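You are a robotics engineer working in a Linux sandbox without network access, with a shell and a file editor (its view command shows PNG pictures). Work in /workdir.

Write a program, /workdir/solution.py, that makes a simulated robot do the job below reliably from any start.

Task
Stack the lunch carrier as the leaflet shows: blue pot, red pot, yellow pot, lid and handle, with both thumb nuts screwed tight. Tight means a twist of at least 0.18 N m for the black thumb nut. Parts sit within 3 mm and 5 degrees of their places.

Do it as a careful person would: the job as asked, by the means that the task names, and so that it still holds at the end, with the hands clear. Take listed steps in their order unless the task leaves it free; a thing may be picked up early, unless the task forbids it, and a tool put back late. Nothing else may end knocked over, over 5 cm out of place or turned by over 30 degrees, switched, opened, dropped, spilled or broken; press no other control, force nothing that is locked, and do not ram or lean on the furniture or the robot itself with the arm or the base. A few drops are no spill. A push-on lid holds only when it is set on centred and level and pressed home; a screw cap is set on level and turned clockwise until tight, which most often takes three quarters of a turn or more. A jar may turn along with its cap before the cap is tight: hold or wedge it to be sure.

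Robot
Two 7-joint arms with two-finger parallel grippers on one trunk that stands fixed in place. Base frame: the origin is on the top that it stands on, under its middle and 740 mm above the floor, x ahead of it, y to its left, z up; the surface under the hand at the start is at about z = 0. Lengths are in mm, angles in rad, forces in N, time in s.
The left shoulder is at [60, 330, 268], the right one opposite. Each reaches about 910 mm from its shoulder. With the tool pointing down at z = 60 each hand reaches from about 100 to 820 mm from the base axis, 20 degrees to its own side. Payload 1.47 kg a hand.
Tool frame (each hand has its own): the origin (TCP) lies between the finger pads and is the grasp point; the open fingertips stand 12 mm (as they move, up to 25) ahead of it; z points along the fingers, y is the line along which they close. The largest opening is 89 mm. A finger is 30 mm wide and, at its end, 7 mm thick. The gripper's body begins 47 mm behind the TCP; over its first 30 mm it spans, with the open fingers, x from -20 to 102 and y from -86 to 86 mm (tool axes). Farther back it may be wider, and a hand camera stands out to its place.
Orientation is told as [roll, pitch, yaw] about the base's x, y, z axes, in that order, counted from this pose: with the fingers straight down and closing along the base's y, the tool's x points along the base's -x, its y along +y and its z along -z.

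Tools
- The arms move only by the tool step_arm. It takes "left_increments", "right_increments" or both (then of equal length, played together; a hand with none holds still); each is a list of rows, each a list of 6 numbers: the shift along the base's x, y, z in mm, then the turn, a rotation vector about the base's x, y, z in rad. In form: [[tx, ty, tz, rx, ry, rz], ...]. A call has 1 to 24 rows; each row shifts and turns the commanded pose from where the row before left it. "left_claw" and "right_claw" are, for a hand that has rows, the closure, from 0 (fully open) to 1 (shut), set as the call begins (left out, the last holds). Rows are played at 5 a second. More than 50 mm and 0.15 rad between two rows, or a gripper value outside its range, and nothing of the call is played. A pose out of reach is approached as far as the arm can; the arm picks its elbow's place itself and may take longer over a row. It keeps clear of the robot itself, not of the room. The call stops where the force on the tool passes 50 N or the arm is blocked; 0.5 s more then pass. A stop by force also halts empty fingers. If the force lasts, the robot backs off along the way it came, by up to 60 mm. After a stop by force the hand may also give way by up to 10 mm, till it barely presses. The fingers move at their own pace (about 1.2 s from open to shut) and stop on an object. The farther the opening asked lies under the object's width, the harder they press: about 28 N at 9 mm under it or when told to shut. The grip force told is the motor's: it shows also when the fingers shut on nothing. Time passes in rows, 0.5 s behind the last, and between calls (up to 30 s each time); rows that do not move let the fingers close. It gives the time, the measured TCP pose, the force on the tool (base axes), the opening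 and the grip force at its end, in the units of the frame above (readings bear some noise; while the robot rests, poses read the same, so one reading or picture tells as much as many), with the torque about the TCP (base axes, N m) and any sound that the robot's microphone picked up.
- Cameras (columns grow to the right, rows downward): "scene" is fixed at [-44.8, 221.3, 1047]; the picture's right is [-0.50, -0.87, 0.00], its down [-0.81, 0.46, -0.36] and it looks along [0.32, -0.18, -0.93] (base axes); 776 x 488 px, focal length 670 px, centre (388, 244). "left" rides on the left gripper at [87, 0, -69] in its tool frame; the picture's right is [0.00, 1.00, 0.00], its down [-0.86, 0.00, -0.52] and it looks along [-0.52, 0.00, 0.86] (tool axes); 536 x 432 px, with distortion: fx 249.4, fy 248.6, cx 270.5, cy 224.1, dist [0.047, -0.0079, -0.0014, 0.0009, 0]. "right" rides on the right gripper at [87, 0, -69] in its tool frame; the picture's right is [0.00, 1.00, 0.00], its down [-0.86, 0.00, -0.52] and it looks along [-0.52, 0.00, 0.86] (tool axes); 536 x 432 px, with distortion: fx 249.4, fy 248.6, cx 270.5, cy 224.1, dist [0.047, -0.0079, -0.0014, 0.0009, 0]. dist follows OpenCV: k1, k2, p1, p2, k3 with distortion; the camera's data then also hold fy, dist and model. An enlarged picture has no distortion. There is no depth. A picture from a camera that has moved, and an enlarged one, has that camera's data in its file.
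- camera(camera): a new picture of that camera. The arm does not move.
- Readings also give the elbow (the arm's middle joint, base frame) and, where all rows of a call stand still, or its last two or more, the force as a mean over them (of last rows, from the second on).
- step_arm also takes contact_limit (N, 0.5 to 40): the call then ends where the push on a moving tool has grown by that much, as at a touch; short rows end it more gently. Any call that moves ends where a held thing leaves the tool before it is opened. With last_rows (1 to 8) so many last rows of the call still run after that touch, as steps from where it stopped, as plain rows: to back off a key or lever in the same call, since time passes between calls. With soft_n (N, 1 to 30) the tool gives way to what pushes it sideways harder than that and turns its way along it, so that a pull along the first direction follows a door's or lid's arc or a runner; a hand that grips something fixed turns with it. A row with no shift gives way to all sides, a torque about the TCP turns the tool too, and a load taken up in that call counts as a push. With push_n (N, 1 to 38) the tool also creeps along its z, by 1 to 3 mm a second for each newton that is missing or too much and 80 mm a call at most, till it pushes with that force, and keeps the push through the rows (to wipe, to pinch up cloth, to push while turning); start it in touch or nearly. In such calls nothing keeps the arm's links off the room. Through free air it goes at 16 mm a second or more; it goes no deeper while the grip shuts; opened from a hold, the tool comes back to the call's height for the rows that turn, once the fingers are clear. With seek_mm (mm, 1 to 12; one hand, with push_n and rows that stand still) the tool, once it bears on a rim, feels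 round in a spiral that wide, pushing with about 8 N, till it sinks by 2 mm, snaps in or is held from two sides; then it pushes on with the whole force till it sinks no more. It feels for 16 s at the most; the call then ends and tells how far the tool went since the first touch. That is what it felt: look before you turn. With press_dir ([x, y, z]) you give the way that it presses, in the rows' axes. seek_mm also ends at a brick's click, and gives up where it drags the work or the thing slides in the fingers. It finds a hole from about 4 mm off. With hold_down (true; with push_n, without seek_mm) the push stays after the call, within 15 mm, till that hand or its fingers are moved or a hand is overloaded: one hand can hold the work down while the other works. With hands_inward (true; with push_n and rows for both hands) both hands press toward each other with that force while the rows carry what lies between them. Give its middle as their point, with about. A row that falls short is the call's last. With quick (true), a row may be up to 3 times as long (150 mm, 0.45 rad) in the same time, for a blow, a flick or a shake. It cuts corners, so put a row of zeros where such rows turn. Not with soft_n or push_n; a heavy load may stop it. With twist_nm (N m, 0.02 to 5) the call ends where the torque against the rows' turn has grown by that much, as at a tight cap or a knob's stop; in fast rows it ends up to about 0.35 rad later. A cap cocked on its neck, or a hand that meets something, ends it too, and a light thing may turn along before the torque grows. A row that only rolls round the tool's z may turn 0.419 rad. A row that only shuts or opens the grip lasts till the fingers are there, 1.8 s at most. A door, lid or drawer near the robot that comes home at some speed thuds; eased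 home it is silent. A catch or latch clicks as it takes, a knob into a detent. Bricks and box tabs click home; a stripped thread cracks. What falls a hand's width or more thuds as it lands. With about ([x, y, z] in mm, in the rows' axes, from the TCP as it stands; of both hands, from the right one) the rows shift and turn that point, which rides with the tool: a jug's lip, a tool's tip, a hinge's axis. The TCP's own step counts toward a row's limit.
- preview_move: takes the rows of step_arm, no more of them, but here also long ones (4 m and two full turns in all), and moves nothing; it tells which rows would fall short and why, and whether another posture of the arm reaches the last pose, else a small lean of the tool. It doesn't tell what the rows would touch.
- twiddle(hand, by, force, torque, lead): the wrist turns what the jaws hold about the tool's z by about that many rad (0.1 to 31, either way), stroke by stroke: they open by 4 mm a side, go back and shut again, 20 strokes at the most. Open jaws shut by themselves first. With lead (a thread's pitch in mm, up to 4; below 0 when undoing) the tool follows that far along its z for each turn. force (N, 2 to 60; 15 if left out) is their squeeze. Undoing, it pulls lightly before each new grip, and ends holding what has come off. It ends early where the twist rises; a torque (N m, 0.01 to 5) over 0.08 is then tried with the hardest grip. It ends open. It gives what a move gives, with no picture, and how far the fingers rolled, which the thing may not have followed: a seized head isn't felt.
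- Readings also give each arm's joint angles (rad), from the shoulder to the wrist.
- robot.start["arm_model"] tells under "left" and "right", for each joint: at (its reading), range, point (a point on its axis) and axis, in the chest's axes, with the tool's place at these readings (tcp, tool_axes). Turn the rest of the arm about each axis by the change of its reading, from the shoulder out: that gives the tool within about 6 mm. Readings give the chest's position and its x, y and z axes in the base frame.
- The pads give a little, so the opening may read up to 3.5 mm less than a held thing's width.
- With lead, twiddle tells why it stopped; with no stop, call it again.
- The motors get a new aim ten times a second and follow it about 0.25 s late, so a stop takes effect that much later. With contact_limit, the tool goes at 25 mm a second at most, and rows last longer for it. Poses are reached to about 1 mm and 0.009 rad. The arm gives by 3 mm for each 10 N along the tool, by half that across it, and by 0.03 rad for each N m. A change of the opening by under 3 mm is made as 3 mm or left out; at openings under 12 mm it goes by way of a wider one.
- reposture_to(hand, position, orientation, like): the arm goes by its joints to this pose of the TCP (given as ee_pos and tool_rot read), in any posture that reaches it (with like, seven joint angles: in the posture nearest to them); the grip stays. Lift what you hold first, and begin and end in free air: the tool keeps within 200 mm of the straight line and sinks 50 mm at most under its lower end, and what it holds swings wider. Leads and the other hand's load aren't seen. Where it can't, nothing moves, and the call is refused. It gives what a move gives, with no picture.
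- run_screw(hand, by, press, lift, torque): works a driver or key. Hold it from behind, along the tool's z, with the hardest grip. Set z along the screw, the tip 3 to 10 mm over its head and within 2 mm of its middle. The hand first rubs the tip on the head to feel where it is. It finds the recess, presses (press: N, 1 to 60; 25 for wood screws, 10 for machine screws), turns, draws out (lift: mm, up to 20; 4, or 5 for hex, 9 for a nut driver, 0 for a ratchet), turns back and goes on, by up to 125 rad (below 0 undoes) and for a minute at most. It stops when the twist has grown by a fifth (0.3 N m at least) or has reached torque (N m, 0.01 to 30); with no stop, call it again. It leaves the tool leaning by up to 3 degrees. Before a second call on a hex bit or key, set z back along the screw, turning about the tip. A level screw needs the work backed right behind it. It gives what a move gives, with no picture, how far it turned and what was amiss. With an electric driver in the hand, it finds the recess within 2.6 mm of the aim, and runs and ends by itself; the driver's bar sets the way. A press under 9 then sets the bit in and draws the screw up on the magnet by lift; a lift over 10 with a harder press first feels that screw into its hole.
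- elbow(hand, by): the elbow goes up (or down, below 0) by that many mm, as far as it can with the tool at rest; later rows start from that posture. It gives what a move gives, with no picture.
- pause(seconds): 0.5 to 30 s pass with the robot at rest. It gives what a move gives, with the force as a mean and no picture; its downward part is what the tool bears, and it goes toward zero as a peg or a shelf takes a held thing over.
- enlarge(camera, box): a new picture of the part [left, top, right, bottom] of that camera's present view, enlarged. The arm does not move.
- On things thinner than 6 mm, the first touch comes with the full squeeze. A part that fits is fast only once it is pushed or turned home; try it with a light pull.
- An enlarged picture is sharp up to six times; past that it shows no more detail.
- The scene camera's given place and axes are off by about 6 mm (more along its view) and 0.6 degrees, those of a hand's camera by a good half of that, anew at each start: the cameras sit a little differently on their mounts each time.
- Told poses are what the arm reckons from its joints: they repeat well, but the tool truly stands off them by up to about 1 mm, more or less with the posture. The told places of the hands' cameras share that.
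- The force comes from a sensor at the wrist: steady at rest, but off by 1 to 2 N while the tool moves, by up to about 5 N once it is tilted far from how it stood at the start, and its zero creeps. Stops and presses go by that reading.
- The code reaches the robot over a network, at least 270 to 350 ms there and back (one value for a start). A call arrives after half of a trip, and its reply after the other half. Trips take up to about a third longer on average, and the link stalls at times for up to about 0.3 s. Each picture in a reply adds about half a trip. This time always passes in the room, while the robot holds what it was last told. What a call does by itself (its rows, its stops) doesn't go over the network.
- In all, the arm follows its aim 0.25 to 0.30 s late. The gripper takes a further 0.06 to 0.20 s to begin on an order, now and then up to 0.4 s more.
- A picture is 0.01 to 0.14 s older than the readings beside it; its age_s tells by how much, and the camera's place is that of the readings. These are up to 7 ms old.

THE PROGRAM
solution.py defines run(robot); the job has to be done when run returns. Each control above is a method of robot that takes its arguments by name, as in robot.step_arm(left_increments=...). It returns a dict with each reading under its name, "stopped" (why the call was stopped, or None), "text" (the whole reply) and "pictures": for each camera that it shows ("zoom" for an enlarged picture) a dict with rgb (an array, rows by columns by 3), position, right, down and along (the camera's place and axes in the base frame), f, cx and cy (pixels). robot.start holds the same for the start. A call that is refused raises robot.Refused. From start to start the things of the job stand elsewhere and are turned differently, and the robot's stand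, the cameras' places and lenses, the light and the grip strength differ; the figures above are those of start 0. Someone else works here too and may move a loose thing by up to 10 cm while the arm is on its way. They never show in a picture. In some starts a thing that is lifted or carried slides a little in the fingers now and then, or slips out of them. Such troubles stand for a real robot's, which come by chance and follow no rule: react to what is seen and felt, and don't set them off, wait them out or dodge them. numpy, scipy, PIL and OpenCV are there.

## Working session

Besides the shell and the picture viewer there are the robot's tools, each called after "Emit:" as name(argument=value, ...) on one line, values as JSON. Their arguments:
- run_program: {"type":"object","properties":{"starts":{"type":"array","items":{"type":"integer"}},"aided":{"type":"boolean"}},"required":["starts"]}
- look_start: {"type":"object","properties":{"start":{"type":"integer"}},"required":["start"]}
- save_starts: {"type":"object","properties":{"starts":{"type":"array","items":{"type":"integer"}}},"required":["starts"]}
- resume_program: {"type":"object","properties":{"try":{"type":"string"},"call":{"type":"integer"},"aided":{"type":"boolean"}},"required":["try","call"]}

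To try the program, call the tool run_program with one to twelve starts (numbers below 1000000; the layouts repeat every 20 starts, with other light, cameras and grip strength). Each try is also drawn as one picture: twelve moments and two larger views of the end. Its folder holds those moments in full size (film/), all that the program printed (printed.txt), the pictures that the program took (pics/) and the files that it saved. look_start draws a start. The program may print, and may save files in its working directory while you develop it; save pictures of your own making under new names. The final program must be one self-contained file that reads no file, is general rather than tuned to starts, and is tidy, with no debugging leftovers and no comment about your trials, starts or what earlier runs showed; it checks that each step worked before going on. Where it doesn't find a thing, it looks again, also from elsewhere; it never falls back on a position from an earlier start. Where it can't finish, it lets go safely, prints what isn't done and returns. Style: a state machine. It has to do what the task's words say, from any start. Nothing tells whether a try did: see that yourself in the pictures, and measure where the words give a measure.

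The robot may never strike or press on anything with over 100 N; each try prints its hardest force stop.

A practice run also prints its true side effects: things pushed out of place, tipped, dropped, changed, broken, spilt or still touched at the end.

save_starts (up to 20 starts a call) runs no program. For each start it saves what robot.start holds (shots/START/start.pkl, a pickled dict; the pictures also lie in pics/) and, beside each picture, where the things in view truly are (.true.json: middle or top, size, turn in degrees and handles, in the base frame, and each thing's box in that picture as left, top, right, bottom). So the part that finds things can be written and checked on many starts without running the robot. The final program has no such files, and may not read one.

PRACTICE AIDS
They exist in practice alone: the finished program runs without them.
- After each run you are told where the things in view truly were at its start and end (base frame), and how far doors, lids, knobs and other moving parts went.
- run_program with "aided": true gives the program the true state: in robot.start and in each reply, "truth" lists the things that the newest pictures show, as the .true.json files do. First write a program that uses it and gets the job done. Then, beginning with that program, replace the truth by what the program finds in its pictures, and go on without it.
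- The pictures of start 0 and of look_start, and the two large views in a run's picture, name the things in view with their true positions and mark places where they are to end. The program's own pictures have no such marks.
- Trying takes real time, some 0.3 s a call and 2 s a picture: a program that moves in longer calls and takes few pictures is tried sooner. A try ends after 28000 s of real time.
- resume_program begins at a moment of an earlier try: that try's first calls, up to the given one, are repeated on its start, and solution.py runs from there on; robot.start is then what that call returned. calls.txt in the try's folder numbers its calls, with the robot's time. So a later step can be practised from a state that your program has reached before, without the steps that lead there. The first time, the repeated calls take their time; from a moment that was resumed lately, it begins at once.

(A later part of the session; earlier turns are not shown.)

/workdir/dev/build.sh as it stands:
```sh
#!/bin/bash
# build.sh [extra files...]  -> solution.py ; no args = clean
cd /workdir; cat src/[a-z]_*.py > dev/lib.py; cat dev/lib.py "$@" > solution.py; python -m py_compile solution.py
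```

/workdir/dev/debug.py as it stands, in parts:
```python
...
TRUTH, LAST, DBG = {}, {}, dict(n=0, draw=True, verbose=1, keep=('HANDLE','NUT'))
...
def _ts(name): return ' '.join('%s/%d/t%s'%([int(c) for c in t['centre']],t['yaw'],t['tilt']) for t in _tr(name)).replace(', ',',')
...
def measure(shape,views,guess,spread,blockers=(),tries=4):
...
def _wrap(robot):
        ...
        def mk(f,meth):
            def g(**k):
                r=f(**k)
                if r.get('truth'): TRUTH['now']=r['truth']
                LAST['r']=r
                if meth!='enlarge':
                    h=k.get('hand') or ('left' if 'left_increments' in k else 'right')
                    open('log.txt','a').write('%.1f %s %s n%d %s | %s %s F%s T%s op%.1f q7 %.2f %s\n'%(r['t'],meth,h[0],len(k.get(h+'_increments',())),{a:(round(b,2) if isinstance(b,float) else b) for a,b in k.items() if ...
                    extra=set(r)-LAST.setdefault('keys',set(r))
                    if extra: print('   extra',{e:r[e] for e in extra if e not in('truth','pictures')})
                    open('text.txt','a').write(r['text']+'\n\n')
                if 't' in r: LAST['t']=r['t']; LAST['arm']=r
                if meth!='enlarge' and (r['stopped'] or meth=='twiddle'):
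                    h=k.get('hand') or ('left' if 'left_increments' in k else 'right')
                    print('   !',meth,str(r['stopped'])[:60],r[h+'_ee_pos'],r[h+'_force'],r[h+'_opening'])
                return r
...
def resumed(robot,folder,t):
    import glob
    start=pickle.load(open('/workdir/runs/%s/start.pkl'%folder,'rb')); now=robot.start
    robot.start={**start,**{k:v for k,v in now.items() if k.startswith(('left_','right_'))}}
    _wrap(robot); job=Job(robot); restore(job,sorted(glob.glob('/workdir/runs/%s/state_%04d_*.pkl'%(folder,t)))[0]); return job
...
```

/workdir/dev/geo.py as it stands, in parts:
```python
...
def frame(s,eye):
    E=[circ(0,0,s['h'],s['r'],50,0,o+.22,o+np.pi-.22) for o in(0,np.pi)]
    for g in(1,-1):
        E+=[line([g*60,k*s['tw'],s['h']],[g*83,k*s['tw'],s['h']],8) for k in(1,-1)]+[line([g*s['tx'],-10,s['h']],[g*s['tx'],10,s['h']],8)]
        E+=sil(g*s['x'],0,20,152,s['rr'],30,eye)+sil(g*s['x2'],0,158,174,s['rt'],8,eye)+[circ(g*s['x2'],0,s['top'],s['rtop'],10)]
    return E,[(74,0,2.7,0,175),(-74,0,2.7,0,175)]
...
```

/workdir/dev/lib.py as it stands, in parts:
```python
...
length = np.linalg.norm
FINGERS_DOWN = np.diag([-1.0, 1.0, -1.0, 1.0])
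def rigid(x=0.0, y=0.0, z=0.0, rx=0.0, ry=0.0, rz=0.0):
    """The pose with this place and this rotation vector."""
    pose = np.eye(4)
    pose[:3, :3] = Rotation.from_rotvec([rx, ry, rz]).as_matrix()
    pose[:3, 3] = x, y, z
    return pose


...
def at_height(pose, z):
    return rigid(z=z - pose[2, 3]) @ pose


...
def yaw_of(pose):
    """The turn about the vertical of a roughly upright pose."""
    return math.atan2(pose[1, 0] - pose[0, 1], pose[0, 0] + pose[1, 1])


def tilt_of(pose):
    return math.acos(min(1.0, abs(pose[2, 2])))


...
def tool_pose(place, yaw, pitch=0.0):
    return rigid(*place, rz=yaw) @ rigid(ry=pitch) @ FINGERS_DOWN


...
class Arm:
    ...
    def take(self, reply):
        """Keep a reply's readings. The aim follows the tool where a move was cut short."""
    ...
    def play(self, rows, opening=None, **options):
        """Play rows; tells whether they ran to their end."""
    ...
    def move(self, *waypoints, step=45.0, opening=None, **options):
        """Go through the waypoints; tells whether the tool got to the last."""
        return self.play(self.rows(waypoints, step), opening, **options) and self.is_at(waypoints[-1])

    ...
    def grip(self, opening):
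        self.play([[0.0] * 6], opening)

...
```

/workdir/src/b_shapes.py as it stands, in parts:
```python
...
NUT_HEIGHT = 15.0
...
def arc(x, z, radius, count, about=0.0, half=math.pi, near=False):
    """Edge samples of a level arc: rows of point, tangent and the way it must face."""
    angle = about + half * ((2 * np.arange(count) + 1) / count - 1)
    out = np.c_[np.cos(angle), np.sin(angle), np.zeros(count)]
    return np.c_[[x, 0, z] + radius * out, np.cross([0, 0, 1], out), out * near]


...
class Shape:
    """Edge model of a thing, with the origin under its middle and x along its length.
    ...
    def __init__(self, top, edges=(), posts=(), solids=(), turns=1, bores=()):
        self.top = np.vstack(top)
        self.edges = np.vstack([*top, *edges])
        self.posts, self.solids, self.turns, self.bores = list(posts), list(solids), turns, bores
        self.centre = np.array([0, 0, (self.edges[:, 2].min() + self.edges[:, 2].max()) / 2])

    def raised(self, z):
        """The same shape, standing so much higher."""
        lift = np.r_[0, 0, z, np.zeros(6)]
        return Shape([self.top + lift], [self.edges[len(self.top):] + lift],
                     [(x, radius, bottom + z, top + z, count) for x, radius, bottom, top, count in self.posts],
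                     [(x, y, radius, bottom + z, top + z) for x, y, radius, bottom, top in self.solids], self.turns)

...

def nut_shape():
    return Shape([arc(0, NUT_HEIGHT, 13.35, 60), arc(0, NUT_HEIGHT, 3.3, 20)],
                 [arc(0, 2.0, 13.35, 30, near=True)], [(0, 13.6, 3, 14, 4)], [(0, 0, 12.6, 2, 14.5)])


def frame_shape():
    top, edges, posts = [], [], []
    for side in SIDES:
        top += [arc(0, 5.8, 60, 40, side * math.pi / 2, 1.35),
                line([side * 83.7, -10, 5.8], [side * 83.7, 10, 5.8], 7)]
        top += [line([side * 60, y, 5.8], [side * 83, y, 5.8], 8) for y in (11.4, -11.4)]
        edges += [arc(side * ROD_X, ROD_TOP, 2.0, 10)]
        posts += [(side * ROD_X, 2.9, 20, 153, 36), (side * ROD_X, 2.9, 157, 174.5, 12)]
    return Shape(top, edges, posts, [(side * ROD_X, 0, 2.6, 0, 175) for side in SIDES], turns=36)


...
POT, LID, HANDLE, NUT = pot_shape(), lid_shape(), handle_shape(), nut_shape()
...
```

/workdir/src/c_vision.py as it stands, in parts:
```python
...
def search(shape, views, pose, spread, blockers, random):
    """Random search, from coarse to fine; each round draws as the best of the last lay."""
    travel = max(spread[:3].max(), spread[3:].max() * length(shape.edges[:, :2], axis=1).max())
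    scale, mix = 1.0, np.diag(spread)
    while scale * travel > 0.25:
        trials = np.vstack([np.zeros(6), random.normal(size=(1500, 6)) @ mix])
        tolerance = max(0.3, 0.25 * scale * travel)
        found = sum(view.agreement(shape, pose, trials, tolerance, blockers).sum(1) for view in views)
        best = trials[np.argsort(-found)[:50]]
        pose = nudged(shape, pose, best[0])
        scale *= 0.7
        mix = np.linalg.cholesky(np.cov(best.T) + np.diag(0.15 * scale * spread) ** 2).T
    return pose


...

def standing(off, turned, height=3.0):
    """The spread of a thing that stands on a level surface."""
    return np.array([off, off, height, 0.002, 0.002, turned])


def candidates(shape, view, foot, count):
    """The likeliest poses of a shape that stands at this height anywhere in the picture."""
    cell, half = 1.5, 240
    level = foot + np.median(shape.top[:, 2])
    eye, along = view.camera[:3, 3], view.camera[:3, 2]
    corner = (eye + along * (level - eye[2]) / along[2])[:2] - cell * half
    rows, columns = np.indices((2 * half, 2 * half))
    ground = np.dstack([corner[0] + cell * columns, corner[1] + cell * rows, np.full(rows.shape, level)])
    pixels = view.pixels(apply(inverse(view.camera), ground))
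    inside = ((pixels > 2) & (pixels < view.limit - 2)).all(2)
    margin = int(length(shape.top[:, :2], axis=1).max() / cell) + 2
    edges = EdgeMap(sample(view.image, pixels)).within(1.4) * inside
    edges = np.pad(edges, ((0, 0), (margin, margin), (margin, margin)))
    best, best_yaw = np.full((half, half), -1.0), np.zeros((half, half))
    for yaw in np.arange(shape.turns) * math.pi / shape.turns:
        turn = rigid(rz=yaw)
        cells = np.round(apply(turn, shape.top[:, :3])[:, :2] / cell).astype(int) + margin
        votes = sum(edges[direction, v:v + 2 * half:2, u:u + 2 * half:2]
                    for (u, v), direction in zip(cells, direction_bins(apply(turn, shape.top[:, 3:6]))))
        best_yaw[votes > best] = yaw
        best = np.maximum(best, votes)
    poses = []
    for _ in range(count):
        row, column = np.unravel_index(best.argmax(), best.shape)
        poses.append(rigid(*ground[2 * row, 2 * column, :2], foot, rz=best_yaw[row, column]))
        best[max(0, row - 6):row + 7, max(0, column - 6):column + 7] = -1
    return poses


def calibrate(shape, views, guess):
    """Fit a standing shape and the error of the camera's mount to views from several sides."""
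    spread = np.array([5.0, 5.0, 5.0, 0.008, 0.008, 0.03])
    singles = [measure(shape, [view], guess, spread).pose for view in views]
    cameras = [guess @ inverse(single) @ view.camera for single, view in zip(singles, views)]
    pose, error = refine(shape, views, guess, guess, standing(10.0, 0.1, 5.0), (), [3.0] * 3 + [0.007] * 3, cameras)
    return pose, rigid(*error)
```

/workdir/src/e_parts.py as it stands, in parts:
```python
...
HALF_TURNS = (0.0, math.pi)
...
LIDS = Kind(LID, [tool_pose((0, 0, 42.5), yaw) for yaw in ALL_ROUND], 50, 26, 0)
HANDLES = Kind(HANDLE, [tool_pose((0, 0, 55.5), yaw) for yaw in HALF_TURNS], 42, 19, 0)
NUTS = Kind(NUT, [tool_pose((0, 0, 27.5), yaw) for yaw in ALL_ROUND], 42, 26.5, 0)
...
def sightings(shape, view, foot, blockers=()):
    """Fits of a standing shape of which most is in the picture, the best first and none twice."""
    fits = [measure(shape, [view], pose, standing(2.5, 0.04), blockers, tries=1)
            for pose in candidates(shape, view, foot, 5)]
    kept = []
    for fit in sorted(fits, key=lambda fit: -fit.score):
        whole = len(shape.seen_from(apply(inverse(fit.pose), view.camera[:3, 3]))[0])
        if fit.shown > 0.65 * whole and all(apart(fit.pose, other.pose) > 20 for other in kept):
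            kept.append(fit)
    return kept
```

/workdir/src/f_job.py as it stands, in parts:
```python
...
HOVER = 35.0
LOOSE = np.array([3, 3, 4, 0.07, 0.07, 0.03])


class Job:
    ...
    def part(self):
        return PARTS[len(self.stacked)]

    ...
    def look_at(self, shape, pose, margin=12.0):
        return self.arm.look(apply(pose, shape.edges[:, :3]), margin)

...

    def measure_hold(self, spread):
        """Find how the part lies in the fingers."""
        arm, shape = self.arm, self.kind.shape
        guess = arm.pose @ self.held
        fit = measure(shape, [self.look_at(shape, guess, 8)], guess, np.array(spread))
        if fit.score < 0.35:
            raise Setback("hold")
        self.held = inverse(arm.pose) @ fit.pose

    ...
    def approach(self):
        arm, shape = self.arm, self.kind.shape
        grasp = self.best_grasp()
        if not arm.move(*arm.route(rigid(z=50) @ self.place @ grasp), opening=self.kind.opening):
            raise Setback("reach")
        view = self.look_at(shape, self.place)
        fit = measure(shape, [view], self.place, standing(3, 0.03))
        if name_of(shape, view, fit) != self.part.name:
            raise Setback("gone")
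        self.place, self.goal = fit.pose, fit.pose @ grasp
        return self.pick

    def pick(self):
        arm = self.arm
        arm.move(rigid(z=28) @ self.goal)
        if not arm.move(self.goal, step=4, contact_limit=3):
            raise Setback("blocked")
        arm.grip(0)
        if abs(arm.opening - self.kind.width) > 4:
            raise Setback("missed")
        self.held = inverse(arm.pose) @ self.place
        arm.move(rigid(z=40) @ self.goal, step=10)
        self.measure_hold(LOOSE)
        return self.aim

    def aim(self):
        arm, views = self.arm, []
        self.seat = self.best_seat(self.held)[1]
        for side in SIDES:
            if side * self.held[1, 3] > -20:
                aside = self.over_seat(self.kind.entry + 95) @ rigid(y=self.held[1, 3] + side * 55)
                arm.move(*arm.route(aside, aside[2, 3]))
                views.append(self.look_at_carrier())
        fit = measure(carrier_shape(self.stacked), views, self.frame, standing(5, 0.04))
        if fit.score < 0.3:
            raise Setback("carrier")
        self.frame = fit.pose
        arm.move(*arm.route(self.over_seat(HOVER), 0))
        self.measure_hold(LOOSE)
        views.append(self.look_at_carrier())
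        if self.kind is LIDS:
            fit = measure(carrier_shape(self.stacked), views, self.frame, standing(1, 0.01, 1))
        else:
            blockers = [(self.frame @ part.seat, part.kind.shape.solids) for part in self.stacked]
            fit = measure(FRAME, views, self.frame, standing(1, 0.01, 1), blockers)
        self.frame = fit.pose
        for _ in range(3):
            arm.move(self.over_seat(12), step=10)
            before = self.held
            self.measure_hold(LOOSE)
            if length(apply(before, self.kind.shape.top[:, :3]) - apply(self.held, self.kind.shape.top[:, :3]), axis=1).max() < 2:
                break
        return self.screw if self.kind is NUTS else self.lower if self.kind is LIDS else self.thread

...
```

View /tmp/m.png

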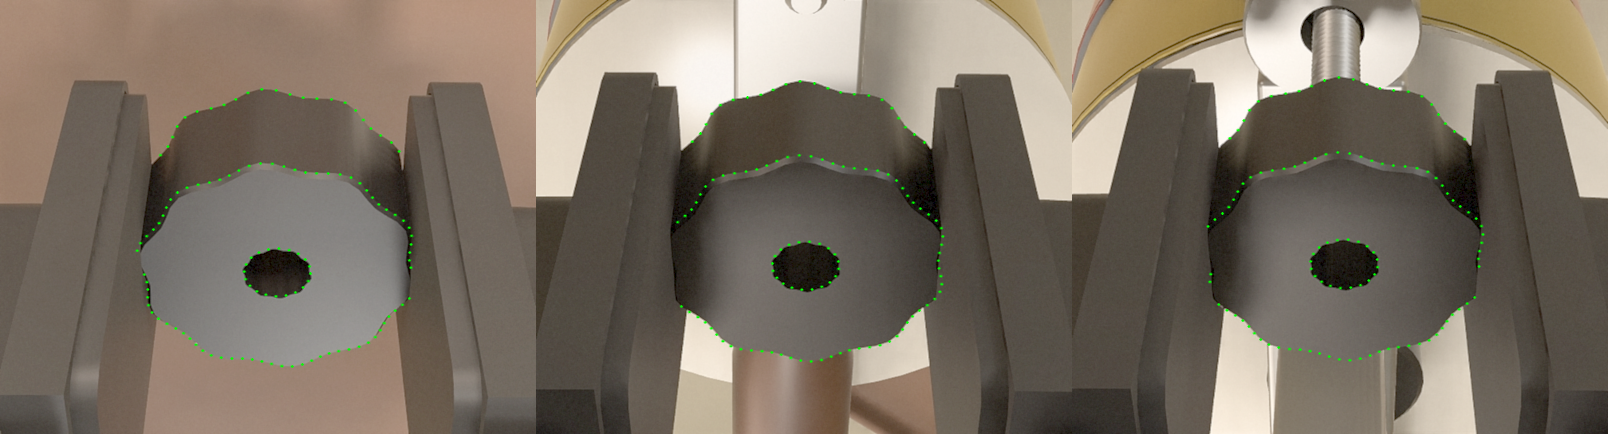

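```bash
cd /workdir && python - <<'EOF'
p='src/b_shapes.py'; s=open(p).read()
a=s.index("def nut_shape():"); b=s.index("def frame_shape():")
s=s[:a]+'''def nut_shape():
    def lobes(z, count, near=False):
        out, along, facing = np.split(arc(0, 0, 1, count, near=near), 3, axis=1)
        phase = 10 * np.arctan2(out[:, 1:2], out[:, :1])
        radius = 13.45 + 0.45 * np.cos(phase)
        way = radius * along - 4.5 * np.sin(phase) * out
        return np.c_[radius * out + [0, 0, z], way / length(way, axis=1, keepdims=True), facing]

    return Shape([lobes(14.8, 80), arc(0, NUT_HEIGHT, 3.26, 20)], [lobes(3.6, 60, near=True)],
                 solids=[(0, 0, 12.4, 3.6, 14.5)], turns=20)


'''+s[b:]
s=s.replace('''        self.centre = np.array(''','''        self.reach = length(self.edges[:, :2], axis=1).max()
        self.centre = np.array(''')
s=s.replace('''    def raised(self, z):''','''    def standing(self, off, height=3.0):
        """The spread of the pose of this thing on a level surface, if its edges are so far off."""
        return np.array([off, off, height, 0.002, 0.002, off / self.reach])

    def held(self):
        """The spread of the pose of this thing in the fingers, where it may slide."""
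        return np.array([3, 3, 4, 0.07, 0.07, 3 / self.reach])

    def raised(self, z):''')
open(p,'w').write(s)
p='src/c_vision.py'; s=open(p).read()
a=s.index("def standing("); b=s.index("def candidates(")
s=s[:a]+s[b:]
s=s.replace("spread[3:].max() * length(shape.edges[:, :2], axis=1).max())","spread[3:].max() * shape.reach)")
s=s.replace("margin = int(length(shape.top[:, :2], axis=1).max() / cell) + 2","margin = int(shape.reach / cell) + 2")
s=s.replace("standing(10.0, 0.1, 5.0)","shape.standing(10, 5)")
open(p,'w').write(s)
p='src/e_parts.py'; s=open(p).read()
s=s.replace("standing(2.5, 0.04)","shape.standing(2.5)").replace("(0, 0, 55.5), yaw) for yaw in HALF_TURNS], 42, 19, 0)","(0, 0, 63), yaw) for yaw in HALF_TURNS], 42, 17.5, 0)")
open(p,'w').write(s)
p='src/f_job.py'; s=open(p).read()
s=s.replace("standing(3, 0.03)","shape.standing(3)").replace("standing(5, 0.04)","FRAME.standing(5)").replace("standing(1, 0.01, 1)","FRAME.standing(1, 1)")
s=s.replace("measure_hold(LOOSE)","measure_hold()").replace("measure_hold(self, spread)","measure_hold(self)").replace("guess, np.array(spread))","guess, shape.held())").replace("LOOSE = np.array([3, 3, 4, 0.07, 0.07, 0.03])\n","")
open(p,'w').write(s)
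p='dev/debug.py'; s=open(p).read()
s=s.replace("if extra: print(","if extra-{'strokes','fingers rolled','right_mean force','left_mean force'}: print(")
open(p,'w').write(s)
EOF
cat > dev/x_nut.py <<'EOF'
def run(robot):
    DBG['verbose']=0
    self=resumed(robot,'014_start20',348); arm=self.arm; R=robot
    self.seat=self.part.seat
    def show(tag):
        v=self.look_at(NUT,self.frame@at_height(self.seat,168),12); print(tag,LAST['t'],arm.pose[:3,3],'yaw %.0f tilt %.1f'%(math.degrees(yaw_of(arm.pose@FINGERS_DOWN)),math.degrees(tilt_of(arm.pose))),'q7 %.2f'%arm.wrist,arm.force,arm.opening,_ts('nut')[-22:],_ts('frame')); return v
    def tail(r): print('    ',r['text'].split('chest axes')[1].split('\n',1)[-1].replace('\n',' | ')[:300])
    r=arm.take(R.step_arm(right_increments=[[0]*6]*3,push_n=5,seek_mm=3)); tail(r); show('seek')
    arm.move(rigid(z=-12)@arm.aim,step=1,contact_limit=3); show('down')
    arm.grip(38); v=show('open')
    f=measure(NUT,[v],self.frame@at_height(self.seat,168),np.array([.7,.7,4,.01,.01,.2])); print(f.score,f.pose[:3,3])
    yaw=yaw_of(arm.pose@FINGERS_DOWN); z=f.pose[2,3]
    for i in range(6):
        arm.move(tool_pose((*f.pose[:2,3],z+29),yaw),step=3)
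        r=arm.take(R.twiddle(hand=arm.name,by=12.56,force=15,torque=0.25,lead=1.0)); tail(r); print('     T',r['right_ft_torque']); v=show('tw')
        f=measure(NUT,[v],at_height(f.pose,z-1),np.array([.7,.7,2,.01,.01,.2])); print(f.score,f.pose[:3,3]); z=f.pose[2,3]
        if r['fingers rolled']<12.4: break
EOF
dev/build.sh dev/debug.py dev/x_nut.py
```

```text
(no output)
```

Emit:
resume_program(try="014_start20", call=174, aided=true)

```text
start 20: the program ran to its end; ended at 565 s after 18 calls; force stops 0; side effects: none; picture: runs/015_start20/film.png
truly, at the start (base frame, mm): lunch carrier frame middle [363.0, 185.0, 88.0], turned -141.0 degrees; blue lunch pot middle [421.0, 484.0, 27.0], turned -82.0 degrees; red lunch pot middle [428.0, -59.0, 27.0], turned -91.0 degrees; yellow lunch pot middle [276.0, 464.0, 27.0], turned -82.0 degrees; white lunch pot lid middle [281.0, -27.0, 21.0], turned -91.0 degrees; carrying handle middle [372.0, -186.0, 41.0], turned -1.0 degrees; black thumb nut middle [185.0, -162.0, 8.0], turned -170.0 degrees; black thumb nut middle [290.0, -126.0, 13.0], turned 79.0 degrees; lunch carrier leaflet middle [635.0, 192.0, 133.0], turned -91.0 degrees; brown parts tray middle [355.0, -87.0, 9.0], turned -91.0 degrees; brown parts tray middle [349.0, 474.0, 7.0], turned -82.0 degrees
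truly, at the end (base frame, mm): lunch carrier frame middle [364.0, 187.0, 88.0], turned -142.0 degrees; blue lunch pot middle [363.0, 187.0, 28.0], turned -142.0 degrees; red lunch pot middle [364.0, 188.0, 68.0], turned -142.0 degrees; yellow lunch pot middle [364.0, 186.0, 109.0], turned -142.0 degrees; white lunch pot lid middle [364.0, 186.0, 140.0], turned -98.0 degrees; carrying handle middle [364.0, 188.0, 163.0], turned 38.0 degrees; black thumb nut middle [185.0, -162.0, 8.0], turned -170.0 degrees; black thumb nut middle [422.0, 232.0, 169.0], turned -131.0 degrees; lunch carrier leaflet middle [635.0, 192.0, 133.0], turned -91.0 degrees; brown parts tray middle [349.0, 474.0, 7.0], turned -82.0 degrees; brown parts tray middle [355.0, -87.0, 9.0], turned -91.0 degrees
   ! step_arm stopped in row 3 (right hand): it sank and bears again, or i [419.1, 232.1, 194.3] [-0.6, -0.7, 0.3] 25.8
     stopped in row 3 (right hand): it sank and bears again, or is held from two sides; the commanded pose is now the measured one
seek 378.6 [419.1 232.1 194.3] yaw -141 tilt 1.4 q7 0.38 [-0.6 -0.7  0.3] 25.8 0 [420,233,176]/-73/t0 [363,186,88]/-140/t0
   extra {'stopped in row 4 (right hand)': "the force on the tool changed by as much as was asked; the commanded pose now lies on the row's line, as far along as the tool got"}
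   ! step_arm stopped in row 4 (right hand): the force on the tool changed [419.1, 232.1, 194.3] [-0.3, -0.1, 0.3] 25.8
down 380.8 [419.1 232.1 194.3] yaw -141 tilt 1.4 q7 0.38 [-0.3 -0.1  0.3] 25.8 0 [420,233,176]/-73/t0 [363,186,88]/-140/t0
open 382.9 [419.1 232.1 194.3] yaw -141 tilt 1.4 q7 0.38 [-0.1  0.3  0. ] 38.1 0 [420,233,176]/-73/t0 [363,186,88]/-140/t0
0.6859055 [419.5 232.4 168.5]
   ! twiddle None [420.5, 233.2, 195.1] [-0.1, 0.0, 0.1] 39.1
     fingers rolled: 12.566 | strokes: 6
     T [0.01, -0.03, 0.03]
tw 437.5 [420.5 233.2 195.1] yaw -141 tilt 0.6 q7 0.38 [-0.1  0.   0.1] 39.1 0 [420,233,174]/-73/t0 [363,186,88]/-141/t0
0.6760455 [419.7 232.5 166.6]
   ! twiddle None [420.2, 233.0, 191.3] [-0.1, 0.2, 0.0] 39.1
     fingers rolled: 12.566 | strokes: 6
     T [-0.02, -0.04, 0.03]
tw 492.3 [420.2 233.  191.3] yaw -140 tilt 0.7 q7 0.38 [-0.1  0.2  0. ] 39.1 0 [421,233,172]/-73/t0 [363,186,88]/-141/t0
0.6810558 [420.  232.8 164.8]
   ! twiddle None [420.3, 232.7, 190.8] [0.0, 0.2, -0.1] 39.1
     fingers rolled: 12.566 | strokes: 6
     T [-0.02, -0.02, 0.02]
tw 545.8 [420.3 232.7 190.8] yaw -141 tilt 0.7 q7 0.39 [ 0.   0.2 -0.1] 39.1 0 [421,233,170]/-73/t0 [363,187,88]/-141/t0
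0.6850714 [420.6 232.8 162.6]
   ! twiddle the twist at the wrist rose to the torque asked for [420.5, 231.8, 188.8] [-0.1, 0.3, 0.0] 39.1
     fingers rolled: 0.942 | strokes: 2 | stopped: the twist at the wrist rose to the torque asked for
     T [-0.03, -0.04, 0.02]
tw 564.6 [420.5 231.8 188.8] yaw -152 tilt 0.6 q7 0.58 [-0.1  0.3  0. ] 39.1  [422,232,169]/-131/t0 [364,187,88]/-142/t0
0.6661624 [421.3 232.1 162.2]
```

```bash
cd /workdir && tail -3 runs/015_start20/calls.txt; cat > dev/x_nut2.py <<'EOF'
def run(robot):
    DBG['verbose']=0
    self=resumed(robot,'014_start20',348); arm=self.arm; R=robot
    def show(tag):
        v=self.look_at(NUT,self.frame@self.part.seat,60); print(tag,_ts('nut')[-22:],_ts('frame'))
    arm.grip(0); show('grip'); out=[]
    for i in range(22):
        arm.play([[0,0,0,0,0,-0.04],[0]*6,[0]*6]); r=LAST['r']
        out.append('%.2f:%.2f'%(r['right_tool_rot'][2],r['right_ft_torque'][2]))
        if 'sound' in r['text'] or 'crack' in r['text']: print(r['text'][-200:])
        if i%5==4: show(' '.join(out)); out=[]
    show(' '.join(out))
EOF
dev/build.sh dev/debug.py dev/x_nut2.py
```

```text
190 547.9 s step_arm
191 564.6 s twiddle
192 565.0 s enlarge
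```

Emit:
resume_program(try="015_start20", call=191, aided=true)

```text
start 20: the program ran to its end; ended at 602 s after 29 calls; force stops 0; side effects: vianda nut is still touched; picture: runs/016_start20/film.png
truly, at the start (base frame, mm): lunch carrier frame middle [363.0, 185.0, 88.0], turned -141.0 degrees; blue lunch pot middle [421.0, 484.0, 27.0], turned -82.0 degrees; red lunch pot middle [428.0, -59.0, 27.0], turned -91.0 degrees; yellow lunch pot middle [276.0, 464.0, 27.0], turned -82.0 degrees; white lunch pot lid middle [281.0, -27.0, 21.0], turned -91.0 degrees; carrying handle middle [372.0, -186.0, 41.0], turned -1.0 degrees; black thumb nut middle [185.0, -162.0, 8.0], turned -170.0 degrees; black thumb nut middle [290.0, -126.0, 13.0], turned 79.0 degrees; lunch carrier leaflet middle [635.0, 192.0, 133.0], turned -91.0 degrees; brown parts tray middle [355.0, -87.0, 9.0], turned -91.0 degrees; brown parts tray middle [349.0, 474.0, 7.0], turned -82.0 degrees
truly, at the end (base frame, mm): lunch carrier frame middle [361.0, 188.0, 88.0], turned -146.0 degrees; blue lunch pot middle [360.0, 187.0, 28.0], turned -146.0 degrees; red lunch pot middle [361.0, 189.0, 68.0], turned -146.0 degrees; yellow lunch pot middle [361.0, 187.0, 109.0], turned -145.0 degrees; white lunch pot lid middle [360.0, 187.0, 141.0], turned -101.0 degrees; carrying handle middle [361.0, 189.0, 163.0], turned 34.0 degrees; black thumb nut middle [185.0, -162.0, 8.0], turned -170.0 degrees; black thumb nut middle [422.0, 229.0, 169.0], turned -179.0 degrees; lunch carrier leaflet middle [635.0, 192.0, 133.0], turned -91.0 degrees; brown parts tray middle [349.0, 474.0, 7.0], turned -82.0 degrees; brown parts tray middle [355.0, -87.0, 9.0],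 turned -91.0 degrees
grip  [422,232,169]/-131/t0 [364,187,88]/-142/t0
-2.69:0.14 -2.73:0.18 -2.77:0.19 -2.81:0.18 -2.85:0.17  [422,232,169]/-141/t0 [364,187,88]/-142/t0
-2.89:0.20 -2.92:0.19 -2.97:0.20 -3.01:0.22 -3.04:0.21  [422,232,169]/-152/t0 [364,187,88]/-142/t0
-3.09:0.23 -3.13:0.24 3.12:0.25 3.08:0.28 3.04:0.32  [422,232,169]/-163/t0 [364,187,88]/-142/t0
3.00:0.30 2.96:0.34 2.92:0.35 2.88:0.33 2.84:0.26  [422,231,169]/-174/t0 [363,187,88]/-143/t0
2.80:0.20 2.76:0.31  [422,229,169]/-179/t0 [361,188,88]/-146/t0
```

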